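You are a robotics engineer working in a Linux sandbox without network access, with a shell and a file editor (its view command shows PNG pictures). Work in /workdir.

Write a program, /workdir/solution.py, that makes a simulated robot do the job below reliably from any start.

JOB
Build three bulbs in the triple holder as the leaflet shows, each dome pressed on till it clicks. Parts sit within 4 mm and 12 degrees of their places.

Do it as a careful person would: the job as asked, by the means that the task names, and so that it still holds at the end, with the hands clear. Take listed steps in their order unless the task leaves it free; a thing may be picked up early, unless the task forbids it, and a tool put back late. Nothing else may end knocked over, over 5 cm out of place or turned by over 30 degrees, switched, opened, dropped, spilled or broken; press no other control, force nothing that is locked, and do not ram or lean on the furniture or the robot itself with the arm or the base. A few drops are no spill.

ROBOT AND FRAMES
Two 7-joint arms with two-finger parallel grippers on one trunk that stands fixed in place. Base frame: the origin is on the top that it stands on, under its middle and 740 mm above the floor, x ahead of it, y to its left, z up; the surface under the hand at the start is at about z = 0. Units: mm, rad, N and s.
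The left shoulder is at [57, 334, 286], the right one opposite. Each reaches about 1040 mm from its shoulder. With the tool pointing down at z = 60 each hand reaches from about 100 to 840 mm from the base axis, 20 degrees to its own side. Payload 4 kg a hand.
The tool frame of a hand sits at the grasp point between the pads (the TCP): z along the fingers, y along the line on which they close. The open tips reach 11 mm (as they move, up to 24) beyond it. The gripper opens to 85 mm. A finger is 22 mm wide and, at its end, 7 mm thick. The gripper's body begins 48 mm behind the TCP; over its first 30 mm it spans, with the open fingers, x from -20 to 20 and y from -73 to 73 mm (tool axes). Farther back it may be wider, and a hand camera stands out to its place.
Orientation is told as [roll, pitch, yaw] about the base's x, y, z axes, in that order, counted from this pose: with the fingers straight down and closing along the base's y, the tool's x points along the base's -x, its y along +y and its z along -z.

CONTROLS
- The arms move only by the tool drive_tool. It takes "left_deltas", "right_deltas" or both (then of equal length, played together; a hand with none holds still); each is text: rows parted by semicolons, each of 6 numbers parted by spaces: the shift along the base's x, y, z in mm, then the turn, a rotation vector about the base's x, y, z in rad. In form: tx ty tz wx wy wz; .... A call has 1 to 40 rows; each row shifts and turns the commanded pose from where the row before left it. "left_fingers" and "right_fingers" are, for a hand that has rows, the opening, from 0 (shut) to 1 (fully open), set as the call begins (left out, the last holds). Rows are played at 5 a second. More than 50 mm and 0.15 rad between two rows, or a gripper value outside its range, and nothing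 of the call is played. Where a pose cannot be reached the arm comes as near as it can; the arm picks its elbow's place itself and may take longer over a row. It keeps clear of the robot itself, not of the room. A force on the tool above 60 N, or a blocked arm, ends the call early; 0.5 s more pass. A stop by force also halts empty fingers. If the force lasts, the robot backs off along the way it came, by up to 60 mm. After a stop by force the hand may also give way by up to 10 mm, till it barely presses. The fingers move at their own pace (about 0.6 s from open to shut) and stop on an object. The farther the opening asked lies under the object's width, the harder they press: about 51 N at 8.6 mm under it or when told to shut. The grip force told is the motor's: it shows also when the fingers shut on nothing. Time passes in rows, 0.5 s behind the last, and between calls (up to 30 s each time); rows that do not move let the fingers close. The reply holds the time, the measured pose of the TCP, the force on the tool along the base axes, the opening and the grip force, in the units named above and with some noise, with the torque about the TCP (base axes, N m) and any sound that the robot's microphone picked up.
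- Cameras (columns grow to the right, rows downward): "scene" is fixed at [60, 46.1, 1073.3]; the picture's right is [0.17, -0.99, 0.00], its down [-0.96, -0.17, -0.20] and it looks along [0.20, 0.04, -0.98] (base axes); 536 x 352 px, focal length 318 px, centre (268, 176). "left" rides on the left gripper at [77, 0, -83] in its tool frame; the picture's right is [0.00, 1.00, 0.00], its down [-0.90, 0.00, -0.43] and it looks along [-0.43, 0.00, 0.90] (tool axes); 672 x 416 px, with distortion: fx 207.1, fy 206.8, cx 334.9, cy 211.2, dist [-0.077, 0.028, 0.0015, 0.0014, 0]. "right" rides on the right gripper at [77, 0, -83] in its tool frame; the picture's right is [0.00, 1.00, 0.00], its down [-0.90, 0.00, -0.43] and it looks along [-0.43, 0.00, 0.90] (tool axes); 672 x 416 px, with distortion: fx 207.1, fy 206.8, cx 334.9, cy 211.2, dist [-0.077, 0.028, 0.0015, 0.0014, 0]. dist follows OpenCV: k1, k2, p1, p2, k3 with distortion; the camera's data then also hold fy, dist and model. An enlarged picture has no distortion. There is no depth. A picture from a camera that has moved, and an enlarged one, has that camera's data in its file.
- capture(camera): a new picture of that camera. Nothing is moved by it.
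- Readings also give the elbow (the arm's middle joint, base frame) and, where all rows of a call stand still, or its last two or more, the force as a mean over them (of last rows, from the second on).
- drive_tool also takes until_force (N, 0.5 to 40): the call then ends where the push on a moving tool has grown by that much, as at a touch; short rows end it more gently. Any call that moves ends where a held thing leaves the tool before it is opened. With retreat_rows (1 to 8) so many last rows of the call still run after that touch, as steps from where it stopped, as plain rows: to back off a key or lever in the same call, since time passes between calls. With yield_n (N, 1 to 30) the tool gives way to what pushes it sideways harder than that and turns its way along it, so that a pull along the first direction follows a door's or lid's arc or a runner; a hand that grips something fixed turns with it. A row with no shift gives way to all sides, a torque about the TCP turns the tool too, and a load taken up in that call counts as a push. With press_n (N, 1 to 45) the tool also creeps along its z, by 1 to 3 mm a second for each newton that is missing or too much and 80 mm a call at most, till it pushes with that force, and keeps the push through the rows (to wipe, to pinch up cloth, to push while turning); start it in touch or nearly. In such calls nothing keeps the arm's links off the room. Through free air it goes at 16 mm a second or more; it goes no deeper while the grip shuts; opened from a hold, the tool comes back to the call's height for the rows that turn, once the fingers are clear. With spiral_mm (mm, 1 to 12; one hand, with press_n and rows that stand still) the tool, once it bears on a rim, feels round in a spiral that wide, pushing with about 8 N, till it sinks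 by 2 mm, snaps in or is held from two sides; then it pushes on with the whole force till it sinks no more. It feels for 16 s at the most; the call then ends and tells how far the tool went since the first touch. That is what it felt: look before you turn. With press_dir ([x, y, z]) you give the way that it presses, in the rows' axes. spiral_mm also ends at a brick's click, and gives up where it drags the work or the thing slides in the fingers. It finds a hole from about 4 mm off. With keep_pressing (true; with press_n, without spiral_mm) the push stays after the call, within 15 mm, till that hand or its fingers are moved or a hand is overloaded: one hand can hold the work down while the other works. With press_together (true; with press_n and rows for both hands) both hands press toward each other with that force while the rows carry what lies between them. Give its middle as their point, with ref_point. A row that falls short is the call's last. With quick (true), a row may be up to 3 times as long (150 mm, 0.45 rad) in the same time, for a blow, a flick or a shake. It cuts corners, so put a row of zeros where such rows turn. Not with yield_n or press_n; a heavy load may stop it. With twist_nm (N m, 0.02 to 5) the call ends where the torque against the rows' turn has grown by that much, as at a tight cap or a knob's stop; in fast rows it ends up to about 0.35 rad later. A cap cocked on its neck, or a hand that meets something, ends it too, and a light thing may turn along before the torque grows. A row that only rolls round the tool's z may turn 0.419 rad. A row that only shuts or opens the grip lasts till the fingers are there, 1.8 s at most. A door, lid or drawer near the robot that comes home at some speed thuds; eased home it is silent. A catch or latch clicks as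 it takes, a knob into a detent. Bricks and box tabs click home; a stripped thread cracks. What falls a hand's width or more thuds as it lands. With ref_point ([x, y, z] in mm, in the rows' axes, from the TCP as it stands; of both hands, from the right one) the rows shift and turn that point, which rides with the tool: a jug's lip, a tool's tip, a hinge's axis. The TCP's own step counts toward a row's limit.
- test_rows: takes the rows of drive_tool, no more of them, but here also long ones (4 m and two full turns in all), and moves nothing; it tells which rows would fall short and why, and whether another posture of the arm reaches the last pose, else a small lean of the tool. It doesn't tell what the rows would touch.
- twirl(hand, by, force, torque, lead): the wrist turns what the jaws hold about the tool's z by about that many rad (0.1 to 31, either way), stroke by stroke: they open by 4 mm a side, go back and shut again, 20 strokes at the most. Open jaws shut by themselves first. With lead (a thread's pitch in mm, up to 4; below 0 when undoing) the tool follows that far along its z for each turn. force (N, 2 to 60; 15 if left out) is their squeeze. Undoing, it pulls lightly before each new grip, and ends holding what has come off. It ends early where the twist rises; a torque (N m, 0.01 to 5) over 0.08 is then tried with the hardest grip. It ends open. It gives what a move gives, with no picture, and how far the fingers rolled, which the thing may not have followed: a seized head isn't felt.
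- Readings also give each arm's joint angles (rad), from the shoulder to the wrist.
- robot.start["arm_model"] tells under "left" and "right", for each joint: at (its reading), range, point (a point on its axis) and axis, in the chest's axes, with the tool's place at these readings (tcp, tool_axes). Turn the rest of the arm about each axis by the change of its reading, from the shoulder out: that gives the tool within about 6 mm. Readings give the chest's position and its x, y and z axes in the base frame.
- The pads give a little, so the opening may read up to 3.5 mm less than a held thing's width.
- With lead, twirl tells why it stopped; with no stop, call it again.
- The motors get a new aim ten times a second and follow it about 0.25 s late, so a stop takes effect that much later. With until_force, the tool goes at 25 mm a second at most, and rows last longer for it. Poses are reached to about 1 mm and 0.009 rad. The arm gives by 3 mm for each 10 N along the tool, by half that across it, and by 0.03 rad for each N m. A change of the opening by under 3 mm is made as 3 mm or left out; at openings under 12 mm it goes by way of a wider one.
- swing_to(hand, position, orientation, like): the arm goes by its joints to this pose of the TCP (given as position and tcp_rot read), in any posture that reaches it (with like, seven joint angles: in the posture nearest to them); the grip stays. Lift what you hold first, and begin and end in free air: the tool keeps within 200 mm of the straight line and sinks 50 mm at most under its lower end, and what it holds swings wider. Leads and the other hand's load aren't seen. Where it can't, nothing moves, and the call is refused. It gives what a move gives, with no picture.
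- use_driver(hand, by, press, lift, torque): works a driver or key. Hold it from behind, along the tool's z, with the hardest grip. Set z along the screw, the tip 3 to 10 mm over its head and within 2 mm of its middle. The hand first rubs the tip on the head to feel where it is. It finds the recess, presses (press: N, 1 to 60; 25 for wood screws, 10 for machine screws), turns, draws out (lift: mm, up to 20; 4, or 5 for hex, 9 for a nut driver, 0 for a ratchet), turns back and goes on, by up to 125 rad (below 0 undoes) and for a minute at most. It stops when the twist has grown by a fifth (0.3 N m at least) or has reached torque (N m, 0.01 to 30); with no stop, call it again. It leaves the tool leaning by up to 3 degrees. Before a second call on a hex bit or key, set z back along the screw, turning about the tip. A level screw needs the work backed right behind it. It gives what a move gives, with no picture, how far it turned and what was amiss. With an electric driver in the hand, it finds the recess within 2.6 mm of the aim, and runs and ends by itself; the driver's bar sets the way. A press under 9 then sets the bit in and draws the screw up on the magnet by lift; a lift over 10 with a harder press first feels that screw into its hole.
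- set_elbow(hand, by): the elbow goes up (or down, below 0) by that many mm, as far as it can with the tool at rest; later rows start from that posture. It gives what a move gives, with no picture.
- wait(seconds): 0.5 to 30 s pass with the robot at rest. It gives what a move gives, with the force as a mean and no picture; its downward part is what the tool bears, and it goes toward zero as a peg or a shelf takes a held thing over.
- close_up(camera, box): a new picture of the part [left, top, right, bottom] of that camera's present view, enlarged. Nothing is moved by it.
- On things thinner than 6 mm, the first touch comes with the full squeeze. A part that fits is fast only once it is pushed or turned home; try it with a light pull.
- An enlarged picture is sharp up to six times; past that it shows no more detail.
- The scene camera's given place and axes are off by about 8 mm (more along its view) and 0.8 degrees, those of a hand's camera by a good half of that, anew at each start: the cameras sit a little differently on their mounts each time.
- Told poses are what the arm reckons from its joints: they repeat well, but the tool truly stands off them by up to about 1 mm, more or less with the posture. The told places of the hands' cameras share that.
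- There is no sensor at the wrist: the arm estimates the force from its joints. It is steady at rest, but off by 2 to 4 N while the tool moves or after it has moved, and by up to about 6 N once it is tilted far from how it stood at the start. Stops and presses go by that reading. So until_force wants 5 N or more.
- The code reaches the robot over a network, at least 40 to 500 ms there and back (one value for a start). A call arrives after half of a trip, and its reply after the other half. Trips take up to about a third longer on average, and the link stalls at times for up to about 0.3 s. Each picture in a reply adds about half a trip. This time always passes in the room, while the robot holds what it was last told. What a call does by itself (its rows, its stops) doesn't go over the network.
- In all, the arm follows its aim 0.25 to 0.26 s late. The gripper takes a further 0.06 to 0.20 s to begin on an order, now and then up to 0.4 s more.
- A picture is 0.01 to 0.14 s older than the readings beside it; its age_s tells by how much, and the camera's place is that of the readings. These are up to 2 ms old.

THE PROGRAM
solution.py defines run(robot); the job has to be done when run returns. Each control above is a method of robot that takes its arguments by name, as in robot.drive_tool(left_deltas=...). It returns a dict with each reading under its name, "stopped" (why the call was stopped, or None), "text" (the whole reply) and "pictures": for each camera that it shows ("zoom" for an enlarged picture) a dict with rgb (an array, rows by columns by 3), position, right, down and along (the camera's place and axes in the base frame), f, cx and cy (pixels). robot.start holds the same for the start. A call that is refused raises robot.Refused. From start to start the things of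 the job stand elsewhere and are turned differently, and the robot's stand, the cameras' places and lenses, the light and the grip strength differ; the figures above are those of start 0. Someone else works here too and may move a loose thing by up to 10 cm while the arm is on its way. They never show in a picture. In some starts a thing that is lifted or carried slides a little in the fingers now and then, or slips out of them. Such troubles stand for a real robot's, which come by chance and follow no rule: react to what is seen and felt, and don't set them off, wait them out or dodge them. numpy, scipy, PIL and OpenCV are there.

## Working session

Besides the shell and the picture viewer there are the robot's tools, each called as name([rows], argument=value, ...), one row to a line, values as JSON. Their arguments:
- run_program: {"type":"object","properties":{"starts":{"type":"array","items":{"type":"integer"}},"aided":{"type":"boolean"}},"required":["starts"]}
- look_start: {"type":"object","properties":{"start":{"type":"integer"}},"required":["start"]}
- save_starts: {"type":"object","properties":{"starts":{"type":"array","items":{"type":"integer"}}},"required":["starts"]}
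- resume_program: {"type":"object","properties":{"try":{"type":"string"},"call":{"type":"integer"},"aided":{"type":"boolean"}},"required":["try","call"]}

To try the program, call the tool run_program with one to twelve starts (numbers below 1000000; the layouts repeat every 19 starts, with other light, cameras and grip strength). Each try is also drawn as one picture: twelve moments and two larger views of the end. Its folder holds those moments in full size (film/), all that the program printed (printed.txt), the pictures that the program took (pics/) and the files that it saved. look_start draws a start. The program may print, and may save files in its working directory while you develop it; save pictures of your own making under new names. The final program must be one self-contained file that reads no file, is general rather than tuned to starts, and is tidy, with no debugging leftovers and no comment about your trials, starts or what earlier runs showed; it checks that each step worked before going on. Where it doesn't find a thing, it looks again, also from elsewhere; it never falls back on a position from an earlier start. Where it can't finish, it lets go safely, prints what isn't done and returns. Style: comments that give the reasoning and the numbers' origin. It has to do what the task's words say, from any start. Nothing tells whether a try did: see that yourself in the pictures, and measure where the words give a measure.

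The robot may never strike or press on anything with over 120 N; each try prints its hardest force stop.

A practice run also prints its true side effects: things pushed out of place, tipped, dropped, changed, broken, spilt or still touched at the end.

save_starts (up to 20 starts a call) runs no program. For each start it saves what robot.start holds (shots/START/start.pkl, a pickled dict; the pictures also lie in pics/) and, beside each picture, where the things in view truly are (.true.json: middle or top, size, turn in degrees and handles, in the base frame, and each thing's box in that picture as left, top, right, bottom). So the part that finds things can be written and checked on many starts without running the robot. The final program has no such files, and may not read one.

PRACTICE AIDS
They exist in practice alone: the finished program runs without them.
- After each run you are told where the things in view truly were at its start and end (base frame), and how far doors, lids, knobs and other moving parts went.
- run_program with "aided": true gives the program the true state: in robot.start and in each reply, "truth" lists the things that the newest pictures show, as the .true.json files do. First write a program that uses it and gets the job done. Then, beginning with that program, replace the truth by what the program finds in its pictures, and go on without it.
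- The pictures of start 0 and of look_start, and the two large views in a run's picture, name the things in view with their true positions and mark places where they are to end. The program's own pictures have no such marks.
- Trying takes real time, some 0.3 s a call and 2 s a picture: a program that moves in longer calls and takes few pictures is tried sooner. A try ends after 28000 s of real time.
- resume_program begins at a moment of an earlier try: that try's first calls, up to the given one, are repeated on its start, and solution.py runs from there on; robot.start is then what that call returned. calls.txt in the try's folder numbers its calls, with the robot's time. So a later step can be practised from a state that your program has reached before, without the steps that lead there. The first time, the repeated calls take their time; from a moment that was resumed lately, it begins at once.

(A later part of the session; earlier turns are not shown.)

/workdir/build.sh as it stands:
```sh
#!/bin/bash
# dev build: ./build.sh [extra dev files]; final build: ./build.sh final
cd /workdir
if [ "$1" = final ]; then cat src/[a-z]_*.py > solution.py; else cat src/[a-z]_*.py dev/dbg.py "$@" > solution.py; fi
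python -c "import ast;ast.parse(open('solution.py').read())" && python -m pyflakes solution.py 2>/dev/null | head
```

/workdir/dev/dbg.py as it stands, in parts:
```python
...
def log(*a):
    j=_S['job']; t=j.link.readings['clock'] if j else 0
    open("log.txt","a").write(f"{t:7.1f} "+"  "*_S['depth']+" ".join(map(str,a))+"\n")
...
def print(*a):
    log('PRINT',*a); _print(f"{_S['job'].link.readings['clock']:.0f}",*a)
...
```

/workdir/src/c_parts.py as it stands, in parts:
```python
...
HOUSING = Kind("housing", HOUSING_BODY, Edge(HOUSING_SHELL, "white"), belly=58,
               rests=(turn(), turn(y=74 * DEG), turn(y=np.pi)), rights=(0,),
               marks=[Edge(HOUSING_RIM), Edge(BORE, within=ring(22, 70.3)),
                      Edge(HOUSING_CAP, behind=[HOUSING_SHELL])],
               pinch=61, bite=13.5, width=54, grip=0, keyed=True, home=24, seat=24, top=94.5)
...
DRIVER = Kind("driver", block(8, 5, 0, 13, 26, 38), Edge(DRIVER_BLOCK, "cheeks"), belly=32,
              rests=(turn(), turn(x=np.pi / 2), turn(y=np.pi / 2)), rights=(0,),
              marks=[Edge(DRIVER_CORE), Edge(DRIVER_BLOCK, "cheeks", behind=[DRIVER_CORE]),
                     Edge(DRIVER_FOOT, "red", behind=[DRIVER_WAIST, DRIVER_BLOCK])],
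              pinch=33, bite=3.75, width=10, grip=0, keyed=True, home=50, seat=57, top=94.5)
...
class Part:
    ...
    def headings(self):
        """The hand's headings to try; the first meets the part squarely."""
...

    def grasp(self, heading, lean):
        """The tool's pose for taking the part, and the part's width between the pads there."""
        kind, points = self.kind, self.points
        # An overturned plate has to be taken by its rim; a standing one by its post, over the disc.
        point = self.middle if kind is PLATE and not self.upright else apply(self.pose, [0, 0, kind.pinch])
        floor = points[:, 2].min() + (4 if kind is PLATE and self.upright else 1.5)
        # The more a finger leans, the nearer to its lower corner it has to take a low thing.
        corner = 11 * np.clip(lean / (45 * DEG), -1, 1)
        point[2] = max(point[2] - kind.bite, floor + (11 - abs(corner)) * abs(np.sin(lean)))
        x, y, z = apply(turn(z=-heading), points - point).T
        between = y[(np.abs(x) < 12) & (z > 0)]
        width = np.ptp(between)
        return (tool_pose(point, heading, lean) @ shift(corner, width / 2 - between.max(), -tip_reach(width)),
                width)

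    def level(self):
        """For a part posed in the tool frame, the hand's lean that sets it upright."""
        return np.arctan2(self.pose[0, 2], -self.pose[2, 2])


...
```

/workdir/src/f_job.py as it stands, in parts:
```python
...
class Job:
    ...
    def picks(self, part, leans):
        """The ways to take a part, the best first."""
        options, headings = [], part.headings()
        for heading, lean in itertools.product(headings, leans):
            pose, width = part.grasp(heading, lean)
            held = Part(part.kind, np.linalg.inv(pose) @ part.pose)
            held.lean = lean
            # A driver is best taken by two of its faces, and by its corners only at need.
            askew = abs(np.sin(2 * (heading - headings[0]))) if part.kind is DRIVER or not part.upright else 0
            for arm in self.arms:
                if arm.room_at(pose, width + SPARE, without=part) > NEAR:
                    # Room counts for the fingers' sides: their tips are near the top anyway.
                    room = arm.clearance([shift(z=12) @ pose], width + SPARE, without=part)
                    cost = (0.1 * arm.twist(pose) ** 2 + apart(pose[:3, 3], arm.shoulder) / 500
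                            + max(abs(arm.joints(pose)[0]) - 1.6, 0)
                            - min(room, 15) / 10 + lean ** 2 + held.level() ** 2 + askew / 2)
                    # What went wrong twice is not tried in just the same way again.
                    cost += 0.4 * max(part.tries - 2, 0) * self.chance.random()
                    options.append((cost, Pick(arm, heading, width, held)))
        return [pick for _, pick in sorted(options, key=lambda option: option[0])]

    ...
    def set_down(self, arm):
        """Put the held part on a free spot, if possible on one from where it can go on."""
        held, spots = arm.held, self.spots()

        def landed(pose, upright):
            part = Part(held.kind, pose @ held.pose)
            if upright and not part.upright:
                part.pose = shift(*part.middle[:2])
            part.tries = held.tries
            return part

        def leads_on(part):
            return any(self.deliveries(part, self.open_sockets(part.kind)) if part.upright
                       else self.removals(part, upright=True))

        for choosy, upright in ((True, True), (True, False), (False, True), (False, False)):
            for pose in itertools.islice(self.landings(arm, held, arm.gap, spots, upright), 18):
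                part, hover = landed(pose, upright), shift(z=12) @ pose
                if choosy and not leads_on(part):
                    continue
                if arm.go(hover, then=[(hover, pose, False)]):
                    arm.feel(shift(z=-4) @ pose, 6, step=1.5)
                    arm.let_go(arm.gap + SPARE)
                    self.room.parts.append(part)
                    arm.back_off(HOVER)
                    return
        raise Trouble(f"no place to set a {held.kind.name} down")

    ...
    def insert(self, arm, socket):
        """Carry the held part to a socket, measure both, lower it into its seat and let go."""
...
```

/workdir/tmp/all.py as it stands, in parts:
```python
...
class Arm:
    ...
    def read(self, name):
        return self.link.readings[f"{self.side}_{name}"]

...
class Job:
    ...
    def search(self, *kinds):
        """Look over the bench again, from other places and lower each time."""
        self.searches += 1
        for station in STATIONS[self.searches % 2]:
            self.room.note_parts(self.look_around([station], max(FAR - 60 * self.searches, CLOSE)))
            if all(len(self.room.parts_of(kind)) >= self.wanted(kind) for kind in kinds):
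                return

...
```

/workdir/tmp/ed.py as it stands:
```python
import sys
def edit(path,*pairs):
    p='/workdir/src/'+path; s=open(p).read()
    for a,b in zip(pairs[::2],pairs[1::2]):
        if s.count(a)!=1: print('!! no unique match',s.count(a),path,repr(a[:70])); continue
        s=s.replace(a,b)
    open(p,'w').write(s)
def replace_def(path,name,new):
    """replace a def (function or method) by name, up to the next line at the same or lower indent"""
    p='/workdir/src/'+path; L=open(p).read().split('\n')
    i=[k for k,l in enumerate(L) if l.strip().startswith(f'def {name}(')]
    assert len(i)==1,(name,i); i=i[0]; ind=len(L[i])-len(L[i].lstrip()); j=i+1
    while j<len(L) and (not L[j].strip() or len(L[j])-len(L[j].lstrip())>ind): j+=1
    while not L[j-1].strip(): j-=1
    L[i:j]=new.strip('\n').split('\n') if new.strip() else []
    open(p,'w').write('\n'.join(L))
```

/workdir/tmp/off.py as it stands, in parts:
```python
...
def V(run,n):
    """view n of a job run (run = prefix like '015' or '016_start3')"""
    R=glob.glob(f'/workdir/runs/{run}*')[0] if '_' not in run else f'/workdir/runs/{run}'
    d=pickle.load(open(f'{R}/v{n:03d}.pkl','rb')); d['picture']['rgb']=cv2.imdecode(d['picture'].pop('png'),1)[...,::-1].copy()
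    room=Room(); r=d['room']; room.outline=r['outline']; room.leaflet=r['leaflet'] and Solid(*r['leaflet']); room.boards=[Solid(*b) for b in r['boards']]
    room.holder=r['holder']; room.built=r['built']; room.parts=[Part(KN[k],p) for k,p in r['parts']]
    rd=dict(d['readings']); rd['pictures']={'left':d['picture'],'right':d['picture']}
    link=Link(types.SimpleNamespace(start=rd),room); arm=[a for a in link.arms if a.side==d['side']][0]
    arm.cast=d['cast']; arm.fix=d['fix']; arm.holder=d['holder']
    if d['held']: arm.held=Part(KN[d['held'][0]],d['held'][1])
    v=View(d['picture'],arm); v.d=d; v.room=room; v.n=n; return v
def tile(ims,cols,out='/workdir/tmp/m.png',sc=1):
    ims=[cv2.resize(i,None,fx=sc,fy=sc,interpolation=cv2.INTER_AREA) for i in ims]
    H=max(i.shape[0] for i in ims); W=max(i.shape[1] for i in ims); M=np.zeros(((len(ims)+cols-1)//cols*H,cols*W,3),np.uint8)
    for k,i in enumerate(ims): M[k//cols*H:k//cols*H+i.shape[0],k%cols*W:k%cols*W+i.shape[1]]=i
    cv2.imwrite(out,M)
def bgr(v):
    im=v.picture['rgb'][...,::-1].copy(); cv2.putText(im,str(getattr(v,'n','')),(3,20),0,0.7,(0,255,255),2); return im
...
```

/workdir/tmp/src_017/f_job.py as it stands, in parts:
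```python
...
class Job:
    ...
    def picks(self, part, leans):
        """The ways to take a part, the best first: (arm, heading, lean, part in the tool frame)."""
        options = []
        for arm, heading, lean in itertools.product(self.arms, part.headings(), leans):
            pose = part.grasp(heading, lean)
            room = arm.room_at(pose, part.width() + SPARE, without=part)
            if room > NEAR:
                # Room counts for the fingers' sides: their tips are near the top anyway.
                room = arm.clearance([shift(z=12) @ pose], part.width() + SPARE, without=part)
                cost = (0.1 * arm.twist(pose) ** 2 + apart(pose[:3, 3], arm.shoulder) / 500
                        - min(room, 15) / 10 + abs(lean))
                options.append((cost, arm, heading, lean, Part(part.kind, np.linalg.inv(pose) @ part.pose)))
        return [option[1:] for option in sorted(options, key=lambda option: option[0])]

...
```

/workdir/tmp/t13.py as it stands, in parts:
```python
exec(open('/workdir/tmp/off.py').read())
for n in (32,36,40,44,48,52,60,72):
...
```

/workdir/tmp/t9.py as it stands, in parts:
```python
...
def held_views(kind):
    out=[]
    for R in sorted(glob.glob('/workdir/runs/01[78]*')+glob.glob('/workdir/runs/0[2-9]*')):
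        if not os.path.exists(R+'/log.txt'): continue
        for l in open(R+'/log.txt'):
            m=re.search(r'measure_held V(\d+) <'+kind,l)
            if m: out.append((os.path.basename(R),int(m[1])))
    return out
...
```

```bash
cd /workdir && python - <<'E'
exec(open('tmp/ed.py').read())
edit('c_parts.py','''    def grasp(self, heading, lean):''','''    def askew(self, heading):
        """From 0 to 1, how far the pads would be from lying flat on the part's sides."""
        angle = heading - self.headings()[0]
        if self.kind is HOUSING and self.upright:
            # Its wall has twelve facets. Taken by their corners, it may roll by half a facet.
            return abs(np.cos(6 * angle)) * self.oriented
        return abs(np.sin(2 * angle)) if self.kind is DRIVER or not self.upright else 0

    def grasp(self, heading, lean):''')
edit('f_job.py','''        options, headings = [], part.headings()
        for heading, lean in itertools.product(headings, leans):''','''        options = []
        for heading, lean in itertools.product(part.headings(), leans):''',
'''            # A driver is best taken by two of its faces, and by its corners only at need.
            askew = abs(np.sin(2 * (heading - headings[0]))) if part.kind is DRIVER or not part.upright else 0
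''','','''held.level() ** 2 + askew / 2)''','''held.level() ** 2 + 0.7 * part.askew(heading))''')
E
./build.sh; tmp/lg.sh 020_start46 415 500 190 | grep -v '^   *<[^d]\|<dome\|<diode' | head -120
```

```text
  415.7     . drive r 1  [299.5, -175.7, 154.1] F [-0.5, -0.9, 0.0] g 10.0 q3 -0.585 ez 696   
  416.5     . drive r 1  [300.5, -174.8, 152.0] F [-1.1, -0.9, -0.2] g 10.0 q3 -0.583 ez 695   
  419.9     . drive r 14 {'until_force': 10} [300.7, -175.4, 110.9] F [-0.5, -0.1, 0.7] g 10.0 q3 -0.515 ez 683   
  419.9     -> True
  421.2   . drive r 3 {'fingers': 0.16} [300.7, -175.3, 110.9] F [-0.8, -0.2, 0.5] g 13.6 q3 -0.515 ez 683   
  423.0   . drive r 6  [300.5, -174.7, 151.6] F [-1.2, -0.4, -1.5] g 13.6 q3 -0.583 ez 695   
  423.0 finish driver
  423.0   face [299.612, -175.507, 94.5] 255 (right, left) 1
  424.8     . drive r 5  [260.4, -243.1, 172.1] F [-0.9, -0.4, -1.6] g 13.6 q3 -0.475 ez 707   
  424.8     -> right
  424.8   V55 right f 596
  424.8   is_home V55 driver P[ 299.07 -174.77    0.  ]h89.9
  424.8     -> True
  424.8 next_pair driver
  424.8   -> (<driver [  87.7 -423.7   32. ] yaw 0 zz 1.00 s0.60 t0.35 o1>, 0)
  424.8 inspect <driver [  87.7 -423.7   32. ] yaw 0 zz 1.00 s0.60 t0.35 o1>
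  424.8   face [87.687, -423.709, 32.0] 215.00
  427.1     . drive r 7  [217.7, -358.2, 186.2] F [-0.3, 1.1, -0.3] g 13.6 q3 -0.152 ez 699   
  429.0     . drive r 7  [174.8, -473.7, 203.0] F [-0.2, 1.2, 0.6] g 13.6 q3 0.182 ez 701   
  429.0     -> right
  429.0   V56 right f 1021
  429.0   V57 right f 207
  429.0   note_parts (V56, V57)
  429.0     -> None 
                    <driver [  85.1 -418.1   32. ] yaw 3 zz 1.00 s0.62 t0.75 o1>
                    <driver [ 270.2 -321.8   32. ] yaw 0 zz 1.00 s0.60 t0.35 o1>
  429.0   -> <driver [  85.1 -418.1   32. ] yaw 3 zz 1.00 s0.62 t0.75 o1>
  429.0 fetch <driver [  85.1 -418.1   32. ] yaw 3 zz 1.00 s0.62 t0.75 o1> 0
  432.3   . drive r 3 {'fingers': 0.34} [174.6, -473.7, 203.0] F [-0.2, 1.1, 0.3] g 28.8 q3 0.18 ez 701   
  434.8   . drive r 9  [86.9, -443.7, 88.2] F [0.5, -0.7, -0.8] g 28.8 q3 0.476 ez 654   
  434.8   take <driver [  85.1 -418.1   32. ] yaw 3 zz 1.00 s0.62 t0.75 o1> Pick(right h273 l-30 w16.0)
  434.8     V58 right f 1218
  437.1     . drive r 8 {'until_force': 12} [85.3, -423.4, 54.8] F [-1.0, -0.7, 0.4] g 28.8 q3 0.405 ez 629   
  438.5     . drive r 3 {'fingers': 0.0} [85.3, -423.5, 54.8] F [-1.0, -0.7, 0.4] g 16.0 q3 0.401 ez 631   
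  439.7     . drive r 3  [85.4, -424.2, 79.5] F [0.6, -0.2, -1.7] g 16.0 q3 0.459 ez 651   
  439.7   -> (right, None)  cpu1.3
  439.7 set_down right
  442.5   . drive r 5  [91.3, -499.0, 210.9] F [0.1, 0.7, -1.6] g 16.0 q3 0.559 ez 693   
  445.5   . drive r 11  [242.4, -216.8, 209.2] F [-0.5, -1.0, -0.4] g 16.0 q3 -0.501 ez 707   
  448.4   . drive r 11  [392.3, 64.5, 210.0] F [-0.6, -0.6, -1.6] g 16.0 q3 -0.593 ez 492   
  449.9   . set_e r 1 {'by': 18.66} [392.4, 64.3, 210.6] F [-0.7, 0.2, -2.0] g 16.0 q3 -0.246 ez 507   
  451.5   . drive r 5  [393.9, 65.1, 66.2] F [-0.4, 0.5, -0.3] g 16.0 q3 -0.232 ez 458   
  454.5   . drive r 11 {'until_force': 6} [392.9, 65.7, 54.7] F [-0.1, -0.3, 0.4] g 16.0 q3 -0.232 ez 452 stopped in row 11 (right hand): the force on the tool changed by as much as was aske
  456.1   . drive r 3 {'fingers': 0.34} [392.9, 65.7, 54.6] F [0.2, -0.1, 0.3] g 28.8 q3 -0.232 ez 452   
  457.6   . drive r 5  [402.0, 82.8, 89.4] F [0.2, -0.3, -0.8] g 28.8 q3 -0.227 ez 446   
  457.6 next_pair driver
  457.6   -> (<driver [ 270.2 -321.8   32. ] yaw 0 zz 1.00 s0.60 t0.35 o1>, 0)
  457.6 inspect <driver [ 270.2 -321.8   32. ] yaw 0 zz 1.00 s0.60 t0.35 o1>
  457.6   face [270.157, -321.835, 32.0] 215.00
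  460.9     . drive r 12  [308.6, -258.4, 250.0] F [-0.8, 0.0, -1.3] g 28.8 q3 0.033 ez 704   
  463.9     . drive r 12  [214.5, -597.7, 409.5] F [-0.9, 0.6, -0.7] g 28.8 q3 0.88 ez 706   
  467.1     . swing r 1  [214.4, -597.6, 409.3] F [-1.0, 0.1, 0.0] g 28.8 q3 0.391 ez 706   
  470.4     . drive l 9  [219.9, 314.2, 318.6] F [1.4, -1.1, -1.4] g 13.6 q3 0.185 ez 677   
  472.9     . drive l 9  [225.4, 27.4, 224.6] F [0.6, 1.2, -0.1] g 13.6 q3 -0.354 ez 698   
  475.2     . drive l 9  [231.0, -253.8, 131.8] F [1.4, 1.9, 0.0] g 13.6 q3 -0.387 ez 551   
  475.2     -> left
  475.2   V59 left f 486
  475.2   V60 left f 207
  475.2   note_parts (V59, V60)
  475.2     -> None 
                    <driver [390.  60.  32.] yaw 150 zz 1.00 s1.00 t0.00 o1> cpu0.2
  475.2   !! a driver is not where it was
  475.2 PRINT Trying again: a driver is not where it was.
  475.2 recover
  477.4   . drive l 5  [232.5, -253.9, 172.1] F [0.6, 1.0, -1.8] g 13.6 q3 -0.394 ez 564   
  477.4   face [231.0, -253.8, 0.0] 300 (left, right)
  479.5     . drive l 3  [191.7, -187.8, 216.0] F [1.7, 1.4, -0.2] g 13.6 q3 -0.421 ez 624   
  479.5     -> left
  479.5   V61 left f 207
  479.5   note_parts (V61)
  479.5     -> None 
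                    <driver [386.8  57.4  32. ] yaw 0 zz 1.00 s0.60 t0.17 o1> cpu0.1
  479.5 next_pair driver
  479.5   -> (<driver [386.8  57.4  32. ] yaw 0 zz 1.00 s0.60 t0.17 o1>, 0)
  479.5 inspect <driver [386.8  57.4  32. ] yaw 0 zz 1.00 s0.60 t0.17 o1>
  479.5   face [386.758, 57.363, 32.0] 215.00
  482.5     . drive l 10  [319.8, 96.4, 132.5] F [1.4, 0.2, -1.0] g 13.6 q3 -0.274 ez 679   
  482.5     -> left
  482.5   V62 left f 489
  482.5   V63 left f 207
  482.5   note_parts (V62, V63)
  482.5     -> None 
                    <driver [389.1  61.6  32. ] yaw 151 zz 1.00 s0.85 t1.48 o1>
  482.5   -> <driver [389.1  61.6  32. ] yaw 151 zz 1.00 s0.85 t1.48 o1>
  482.5 fetch <driver [389.1  61.6  32. ] yaw 151 zz 1.00 s0.85 t1.48 o1> 0
  484.9   . drive l 3 {'fingers': 0.27} [319.7, 96.3, 132.2] F [0.9, -0.4, -1.3] g 22.8 q3 -0.271 ez 679   
  486.3   . drive l 3  [389.5, 62.2, 93.7] F [0.8, 0.3, -1.3] g 22.8 q3 -0.22 ez 640   
  486.3   take <driver [389.1  61.6  32. ] yaw 151 zz 1.00 s0.85 t1.48 o1> Pick(left h331 l0 w10.0)
  486.3     V64 left f 1220
  488.6     . drive l 8 {'until_force': 12} [388.4, 60.7, 53.9] F [1.8, 0.6, -0.3] g 22.8 q3 -0.216 ez 621   
  490.4     . drive l 3 {'fingers': 0.0} [388.5, 60.8, 53.9] F [1.3, 1.0, -0.3] g 10.0 q3 -0.218 ez 621   
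  491.6     . drive l 3  [388.5, 60.7, 79.1] F [1.2, 0.2, -1.6] g 10.0 q3 -0.237 ez 633   
  491.6   -> (left, 0)
  491.6 insert left 0
  492.9   . drive l 3  [388.0, 60.9, 170.8] F [0.5, 0.8, -2.5] g 10.0 q3 -0.283 ez 666   
  496.1   . drive l 9  [300.4, -210.0, 170.4] F [0.3, 0.5, -0.6] g 10.0 q3 -0.496 ez 570   
  497.6   . drive l 1  [299.4, -210.9, 161.2] F [1.4, 0.4, -0.2] g 10.0 q3 -0.494 ez 569   
  497.6   V65 left f 425
  497.6   measure_held V65 <driver [ 0.1  0.  21.9] yaw 179 zz -1.00 s1.00 t0.00 o1>
  497.6     -> (P[ 0.17  0.16 53.89]h179.5z[-0.0, -0.002, -1.0], 0.76)
  497.6   find_seat V65 left 0 arr(416, 672)
  497.6     -> P[ 299.97 -265.51    0.  ]h90.0
  499.3   . drive l 2  [300.4, -265.3, 162.4] F [0.8, 1.1, -0.2] g 10.0 q3 -0.471 ez 527   
  499.3   lower left P[ 300.02 -265.35  110.89]h-90.5z[0.002, 0.0, -1.0] 94.50
```

resume_program(try="020_start53", call=1)

```text
start 53: the program crashed; ended at 2 s after 0 calls; force stops 0; side effects: none; picture: runs/021_start53/film.png
truly, at the start (base frame, mm): bulb housing middle [135.0, -18.0, 35.0], turned -171.0 degrees; lamp driver middle [147.0, -269.0, 19.0], turned -168.0 degrees; diode plate middle [142.0, -205.0, 8.0], turned 121.0 degrees; bulb housing middle [142.0, -120.0, 35.0], turned 139.0 degrees; lamp driver middle [60.0, -256.0, 19.0], turned 34.0 degrees; diode plate middle [343.0, -424.0, 8.0], turned -149.0 degrees; bulb housing middle [189.0, 74.0, 35.0], turned -55.0 degrees; diode plate middle [376.0, -272.0, 8.0], turned 85.0 degrees; bulb dome middle [371.0, -189.0, 16.0], turned -91.0 degrees; bulb dome middle [435.0, 200.0, 16.0], turned 161.0 degrees; bulb dome middle [358.0, 68.0, 16.0], turned -166.0 degrees; leaflet middle [542.0, -157.0,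 133.0], turned -86.0 degrees; housing board middle [205.0, 159.0, 11.0], turned -63.0 degrees; driver board block middle [200.0, -450.0, 9.0], turned -90.0 degrees
truly, at the end (base frame, mm): bulb housing middle [135.0, -18.0, 35.0], turned -171.0 degrees; lamp driver middle [147.0, -269.0, 19.0], turned -168.0 degrees; diode plate middle [142.0, -205.0, 8.0], turned 121.0 degrees; bulb housing middle [142.0, -120.0, 35.0], turned 139.0 degrees; lamp driver middle [60.0, -256.0, 19.0], turned 34.0 degrees; diode plate middle [343.0, -424.0, 8.0], turned -149.0 degrees; bulb housing middle [189.0, 74.0, 35.0], turned -55.0 degrees; diode plate middle [376.0, -272.0, 8.0], turned 85.0 degrees; bulb dome middle [371.0, -189.0, 16.0], turned -91.0 degrees; bulb dome middle [435.0, 200.0, 16.0], turned 161.0 degrees; bulb dome middle [358.0, 68.0, 16.0], turned -166.0 degrees; leaflet middle [542.0, -157.0, 133.0], turned -86.0 degrees; driver board block middle [200.0, -450.0, 9.0], turned -90.0 degrees
Traceback (most recent call last):
  File "solution.py", line 1963, in run
    try: _run(robot)
         ~~~~^^^^^^^
  File "solution.py", line 1880, in run
    job = Job(robot)
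  File "solution.py", line 1959, in _jinit
    _ji(self,robot); _S['job']=self
    ~~~^^^^^^^^^^^^
  File "solution.py", line 1363, in __init__
    self.link = Link(robot, self.room)
                ~~~~^^^^^^^^^^^^^^^^^^
  File "solution.py", line 979, in __init__
    self.arms = [Arm(side, self, room) for side in SHOULDERS]
                 ~~~^^^^^^^^^^^^^^^^^^
  File "solution.py", line 1013, in __init__
    self.lens = link.readings["pictures"][side]
                ~~~~~~~~~~~~~~~~~~~~~~~~~^^^^^^
KeyError: 'left'

During handling of the above exception, another exception occurred:

Traceback (most recent call last):
  File "solution.py", line 1966, in run
    finally: _print('filled',_S['job'].filled,'views',_S['n'],'calls',_S.get('calls'),'cpu',round(time.process_time()),'wall',round(time.time()-_S['t0']))
                             ^^^^^^^^^^^^^^^^
AttributeError: 'NoneType' object has no attribute 'filled'
```

```bash
cd /workdir && python - <<'E'
exec(open('tmp/ed.py').read())
edit('f_job.py','''            part.tries = held.tries
            return part''','''            part.tries, part.trust = held.tries, 0.5
            return part''','self.room.parts.append(part)\n                    arm.back_off','self.room.parts.insert(0, part)\n                    arm.back_off')
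E
./build.sh
```

```text
(no output)
```

run_program(starts=[53,24,21,23])

```text
start 53: the program ran to its end; ended at 917 s after 599 calls; force stops 0; side effects: none; picture: runs/022_start53/film.png
truly, at the start (base frame, mm): bulb housing middle [135.0, -18.0, 35.0], turned -171.0 degrees; lamp driver middle [147.0, -269.0, 19.0], turned -168.0 degrees; diode plate middle [142.0, -205.0, 8.0], turned 121.0 degrees; bulb housing middle [142.0, -120.0, 35.0], turned 139.0 degrees; lamp driver middle [60.0, -256.0, 19.0], turned 34.0 degrees; diode plate middle [343.0, -424.0, 8.0], turned -149.0 degrees; bulb housing middle [189.0, 74.0, 35.0], turned -55.0 degrees; diode plate middle [376.0, -272.0, 8.0], turned 85.0 degrees; bulb dome middle [371.0, -189.0, 16.0], turned -91.0 degrees; bulb dome middle [435.0, 200.0, 16.0], turned 161.0 degrees; bulb dome middle [358.0, 68.0, 16.0], turned -166.0 degrees; leaflet middle [542.0, -157.0, 133.0], turned -86.0 degrees; housing board middle [205.0, 159.0, 11.0], turned -63.0 degrees; driver board block middle [200.0, -450.0, 9.0], turned -90.0 degrees
truly, at the end (base frame, mm): bulb housing middle [250.0, -175.0, 59.0], turned -91.0 degrees; diode plate middle [250.0, -85.0, 98.0], turned 77.0 degrees; bulb housing middle [250.0, -265.0, 59.0], turned 91.0 degrees; bulb housing middle [250.0, -85.0, 59.0], turned -90.0 degrees; bulb dome middle [250.0, -265.0, 104.0], turned -91.0 degrees; bulb dome middle [250.0, -85.0, 104.0], turned 101.0 degrees; bulb dome middle [250.0, -175.0, 104.0], turned 161.0 degrees; driver board block middle [200.0, -450.0, 9.0], turned -90.0 degrees
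182 Trying again: a housing is not where it was.
912 All three bulbs are built.
filled [4, 4, 4] views 95 calls 404 cpu 48 wall 894

start 24: the program ran to its end; ended at 685 s after 496 calls; force stops 0; side effects: none; picture: runs/022_start24/film.png
truly, at the start (base frame, mm): bulb housing middle [482.0, 253.0, 35.0], turned 3.0 degrees; lamp driver middle [416.0, -355.0, 19.0], turned -82.0 degrees; diode plate middle [399.0, -116.0, 8.0], turned 102.0 degrees; bulb housing middle [232.0, -5.0, 35.0], turned 10.0 degrees; lamp driver middle [354.0, -468.0, 19.0], turned -12.0 degrees; diode plate middle [323.0, -307.0, 8.0], turned 160.0 degrees; bulb housing middle [130.0, -51.0, 35.0], turned 160.0 degrees; diode plate middle [108.0, -216.0, 8.0], turned -58.0 degrees; bulb dome middle [456.0, -195.0, 16.0], turned 84.0 degrees; bulb dome middle [445.0, -34.0, 16.0], turned -171.0 degrees; bulb dome middle [430.0, 421.0, 16.0], turned 86.0 degrees; leaflet middle [611.0, -189.0, 133.0], turned -92.0 degrees; housing board middle [260.0, 220.0, 11.0], turned -90.0 degrees; driver board block middle [250.0, -350.0, 9.0], turned -90.0 degrees
truly, at the end (base frame, mm): bulb housing middle [300.0, 15.0, 59.0], turned -92.0 degrees; bulb housing middle [300.0, -75.0, 59.0], turned 90.0 degrees; bulb housing middle [300.0, -165.0, 59.0], turned -89.0 degrees; bulb dome middle [300.0, -165.0, 104.0], turned 50.0 degrees; bulb dome middle [300.0, -75.0, 104.0], turned -172.0 degrees; bulb dome middle [300.0, 15.0, 104.0], turned 24.0 degrees; driver board block middle [250.0, -350.0, 9.0], turned -90.0 degrees
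676 All three bulbs are built.
filled [4, 4, 4] views 83 calls 330 cpu 37 wall 734

start 21: the program ran to its end; ended at 647 s after 473 calls; force stops 0; side effects: none; picture: runs/022_start21/film.png
truly, at the start (base frame, mm): bulb housing middle [310.0, 2.0, 35.0], turned -120.0 degrees; lamp driver middle [395.0, -189.0, 19.0], turned 12.0 degrees; diode plate middle [454.0, -289.0, 8.0], turned -146.0 degrees; bulb housing middle [177.0, 21.0, 35.0], turned 93.0 degrees; lamp driver middle [145.0, -254.0, 19.0], turned 145.0 degrees; diode plate middle [515.0, -414.0, 8.0], turned -128.0 degrees; bulb housing middle [452.0, 129.0, 35.0], turned 21.0 degrees; lamp driver middle [212.0, -200.0, 19.0], turned -28.0 degrees; diode plate middle [483.0, -513.0, 8.0], turned 96.0 degrees; bulb dome middle [140.0, -139.0, 16.0], turned 12.0 degrees; bulb dome middle [399.0, -60.0, 16.0], turned 37.0 degrees; bulb dome middle [357.0, 179.0, 16.0], turned -132.0 degrees; leaflet middle [609.0, -116.0, 133.0], turned -90.0 degrees; housing board middle [260.0, 120.0, 11.0], turned -90.0 degrees; driver board block middle [250.0, -450.0, 9.0], turned -90.0 degrees
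truly, at the end (base frame, mm): bulb housing middle [300.0, -265.0, 59.0], turned -90.0 degrees; diode plate middle [299.0, -85.0, 98.0], turned -58.0 degrees; bulb housing middle [300.0, -175.0, 59.0], turned 90.0 degrees; bulb housing middle [300.0, -85.0, 59.0], turned -89.0 degrees; bulb dome middle [300.0, -265.0, 104.0], turned 73.0 degrees; bulb dome middle [300.0, -175.0, 104.0], turned 38.0 degrees; bulb dome middle [300.0, -85.0, 104.0], turned -161.0 degrees; driver board block middle [250.0, -450.0, 9.0], turned -90.0 degrees
640 All three bulbs are built.
filled [4, 4, 4] views 80 calls 315 cpu 33 wall 701

start 23: the program ran to its end; ended at 724 s after 463 calls; force stops 0; side effects: none; picture: runs/022_start23/film.png
truly, at the start (base frame, mm): bulb housing middle [86.0, 131.0, 35.0], turned -51.0 degrees; lamp driver middle [168.0, -272.0, 19.0], turned 132.0 degrees; diode plate middle [449.0, -274.0, 8.0], turned -143.0 degrees; bulb housing middle [195.0, 20.0, 35.0], turned -34.0 degrees; lamp driver middle [356.0, -514.0, 19.0], turned -44.0 degrees; diode plate middle [414.0, -185.0, 8.0], turned 20.0 degrees; bulb housing middle [196.0, -120.0, 35.0], turned -46.0 degrees; lamp driver middle [429.0, -398.0, 19.0], turned 135.0 degrees; diode plate middle [416.0, -485.0, 8.0], turned 124.0 degrees; bulb dome middle [358.0, 250.0, 16.0], turned -24.0 degrees; bulb dome middle [423.0, 111.0, 16.0], turned -117.0 degrees; bulb dome middle [415.0, -74.0, 16.0], turned -19.0 degrees; leaflet middle [606.0, -87.0, 133.0], turned -89.0 degrees; housing board middle [260.0, 120.0, 11.0], turned -90.0 degrees
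truly, at the end (base frame, mm): bulb housing middle [300.0, -85.0, 59.0], turned -89.0 degrees; bulb housing middle [300.0, -175.0, 59.0], turned -90.0 degrees; bulb housing middle [300.0, -265.0, 59.0], turned -90.0 degrees; bulb dome middle [300.0, -85.0, 104.0], turned -85.0 degrees; bulb dome middle [300.0, -175.0, 104.0], turned -149.0 degrees; bulb dome middle [300.0, -265.0, 104.0], turned -49.0 degrees; driver board block middle [250.0, -450.0, 9.0], turned -90.0 degrees
716 All three bulbs are built.
filled [4, 4, 4] views 80 calls 307 cpu 33 wall 738
```

```bash
cd /workdir && cat > tmp/sum.py <<'E'
# sum.py RUN... : one-line-per-event summary of a run + contact sheet of the is_home views
exec(open('/workdir/tmp/off.py').read())
import re
rows=[]
for run in sys.argv[1:]:
  for R in sorted(glob.glob(f'/workdir/runs/{run}*')):
    name=os.path.basename(R); L=open(R+'/log.txt').read().split('\n'); out=[]; ims=[]
    for i,l in enumerate(L):
        t=l[:8].strip().split('.')[0]
        m=re.search(r'take <(\w+).* zz (\S+).*Pick\((\w)\w+ h(-?\d+) l(-?\d+) w(\S+)\)',l)
        if m: out.append(f"\n {t} {m[1][:2]}"+(f" LYING{m[2]}" if m[2]!='1.00' else '')+f" {m[3]}"+(f" l{m[5]}" if m[5]!='0' else ''))
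        m=re.search(r'measure_held V(\d+) <\D+ \[(.*?)\]',l)
        if m:
            m2=re.search(r'P\[(.*?)\]h\S+z\[(.*?)\], (\S+)\)',L[i+1]); b=np.array(m2[1].split(),float); z=np.array(m2[2].split(','),float)
            out.append(f"held{b.round(1).tolist()} s{m2[3]}")
        m=re.search(r'lower \w+ P\[(.*?)\]',l)
        if m:
            z=float(m[1].split()[2]); f=[x for x in L[i:i+8] if 'until_force' in x]
            if f: p=re.search(r'\} \[(.*?)\]',f[0])[1].split(','); out.append(f"dz{float(p[2])-z:+.1f}")
        if re.search(r'^\s*\S+\s+(set_down|settle|search|recover)',l): out.append(l.split()[1].upper())
        m=re.search(r'is_home V(\d+) (\w+)',l)
        if m:
            ok='True' in L[i+1]; out.append('ok' if ok else f'NOTHOME(V{m[1]})'); v=V(name,int(m[1])); im=bgr(v)[58:358,186:486]; cv2.putText(im,m[1],(3,30),0,1,(0,255,255),2); ims.append(im)
        m=re.search(r"'press_n': (\d+)",l)
        if m: out.append(f"p{m[1]}"+('*' if 'snap' in l else ''))
        if 'PRINT' in l: out.append('['+l.split('PRINT')[1].strip().replace('Trying again: ','')+']')
        if re.search(r'thud|crack',l): out.append('THUD')
        if 'snap' in l and 'press_n' not in l: out.append('snap')
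    s=' '.join(out)
    print(name, s if os.environ.get('FULL') else ' |'.join(x for x in s.split('\n') if re.search(r'[A-Z]{3}|\[[a-z]',x)))
    rows+= (ims+[np.zeros((300,300,3),np.uint8)]*14)[:14]
tile(rows,14,sc=0.45)
E
FULL=1 python tmp/sum.py 022_start53 022_start24; python tmp/sum.py 022
```

```text
022_start53 
 152 ho l held[0.6, -0.7, 68.7] s0.98 dz-0.3 ok [a housing is not where it was.] RECOVER 
 206 ho r held[-1.0, -0.5, 68.2] s0.94 dz+0.1 ok 
 272 ho LYING0.28 r l30 SET_DOWN 
 307 ho l held[1.0, -0.6, 67.7] s0.91 dz-0.0 ok 
 354 dr r l-38 SET_DOWN 
 394 dr l held[-0.6, -0.7, 54.4] s0.87 dz+0.2 ok 
 444 dr r l-38 SET_DOWN 
 472 dr r held[-1.3, 0.1, 53.7] s0.81 dz+0.6 ok 
 514 dr r l-30 SET_DOWN 
 557 dr l held[-1.2, -0.5, 53.9] s0.89 dz+0.2 ok 
 611 di l held[-1.0, -0.2, 29.6] s0.91 dz-0.3 ok 
 650 di r held[0.1, 1.2, 28.8] s0.94 dz+0.3 ok 
 708 di r l-30 SET_DOWN 
 737 di r held[-0.3, 0.5, 28.6] s0.90 dz-0.1 ok 
 779 do l held[0.5, -0.5, 23.5] s0.98 dz-0.9 ok p20 p30* 
 826 do l held[-0.4, -0.1, 25.1] s0.98 dz+1.0 ok p20 p30* 
 874 do l held[-0.7, -0.1, 24.3] s0.96 dz+2.3 ok p20 p30* [All three bulbs are built.]
022_start24 
 130 ho r held[0.4, -0.4, 67.8] s0.95 dz-0.2 ok 
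 163 ho r held[1.7, -0.4, 67.8] s0.91 dz+0.2 ok 
 203 ho l held[0.9, -0.5, 68.8] s0.97 dz+0.2 ok 
 243 dr r held[2.3, -1.1, 54.6] s0.74 dz-1.1 ok 
 275 dr r held[0.8, -0.6, 53.6] s0.77 dz-0.6 ok 
 312 dr r l-38 SET_DOWN 
 353 dr l held[1.0, -0.3, 54.4] s0.91 dz+0.2 ok 
 391 di r held[0.3, -0.9, 29.9] s0.90 dz-0.1 ok 
 419 di r held[-0.2, -1.6, 29.1] s0.88 dz-0.2 ok 
 472 di r l-30 SET_DOWN 
 507 di l held[-0.2, 0.1, 27.9] s0.98 dz+0.0 ok 
 553 do r held[0.1, -0.9, 23.5] s1.00 dz+1.4 ok p20* 
 594 do r held[-1.2, -1.2, 24.5] s1.00 dz+2.0 ok p20 p30* 
 642 do l held[0.6, -0.3, 23.4] s0.98 dz+1.6 ok p20* [All three bulbs are built.]
022_start21  330 dr r l-30 SET_DOWN 
022_start23  402 dr r l-38 SET_DOWN 
022_start24  312 dr r l-38 SET_DOWN  | 472 di r l-30 SET_DOWN 
022_start53  152 ho l held[0.6, -0.7, 68.7] s0.98 dz-0.3 ok [a housing is not where it was.] RECOVER  | 272 ho LYING0.28 r l30 SET_DOWN  | 354 dr r l-38 SET_DOWN  | 444 dr r l-38 SET_DOWN  | 514 dr r l-30 SET_DOWN  | 708 di r l-30 SET_DOWN 
```

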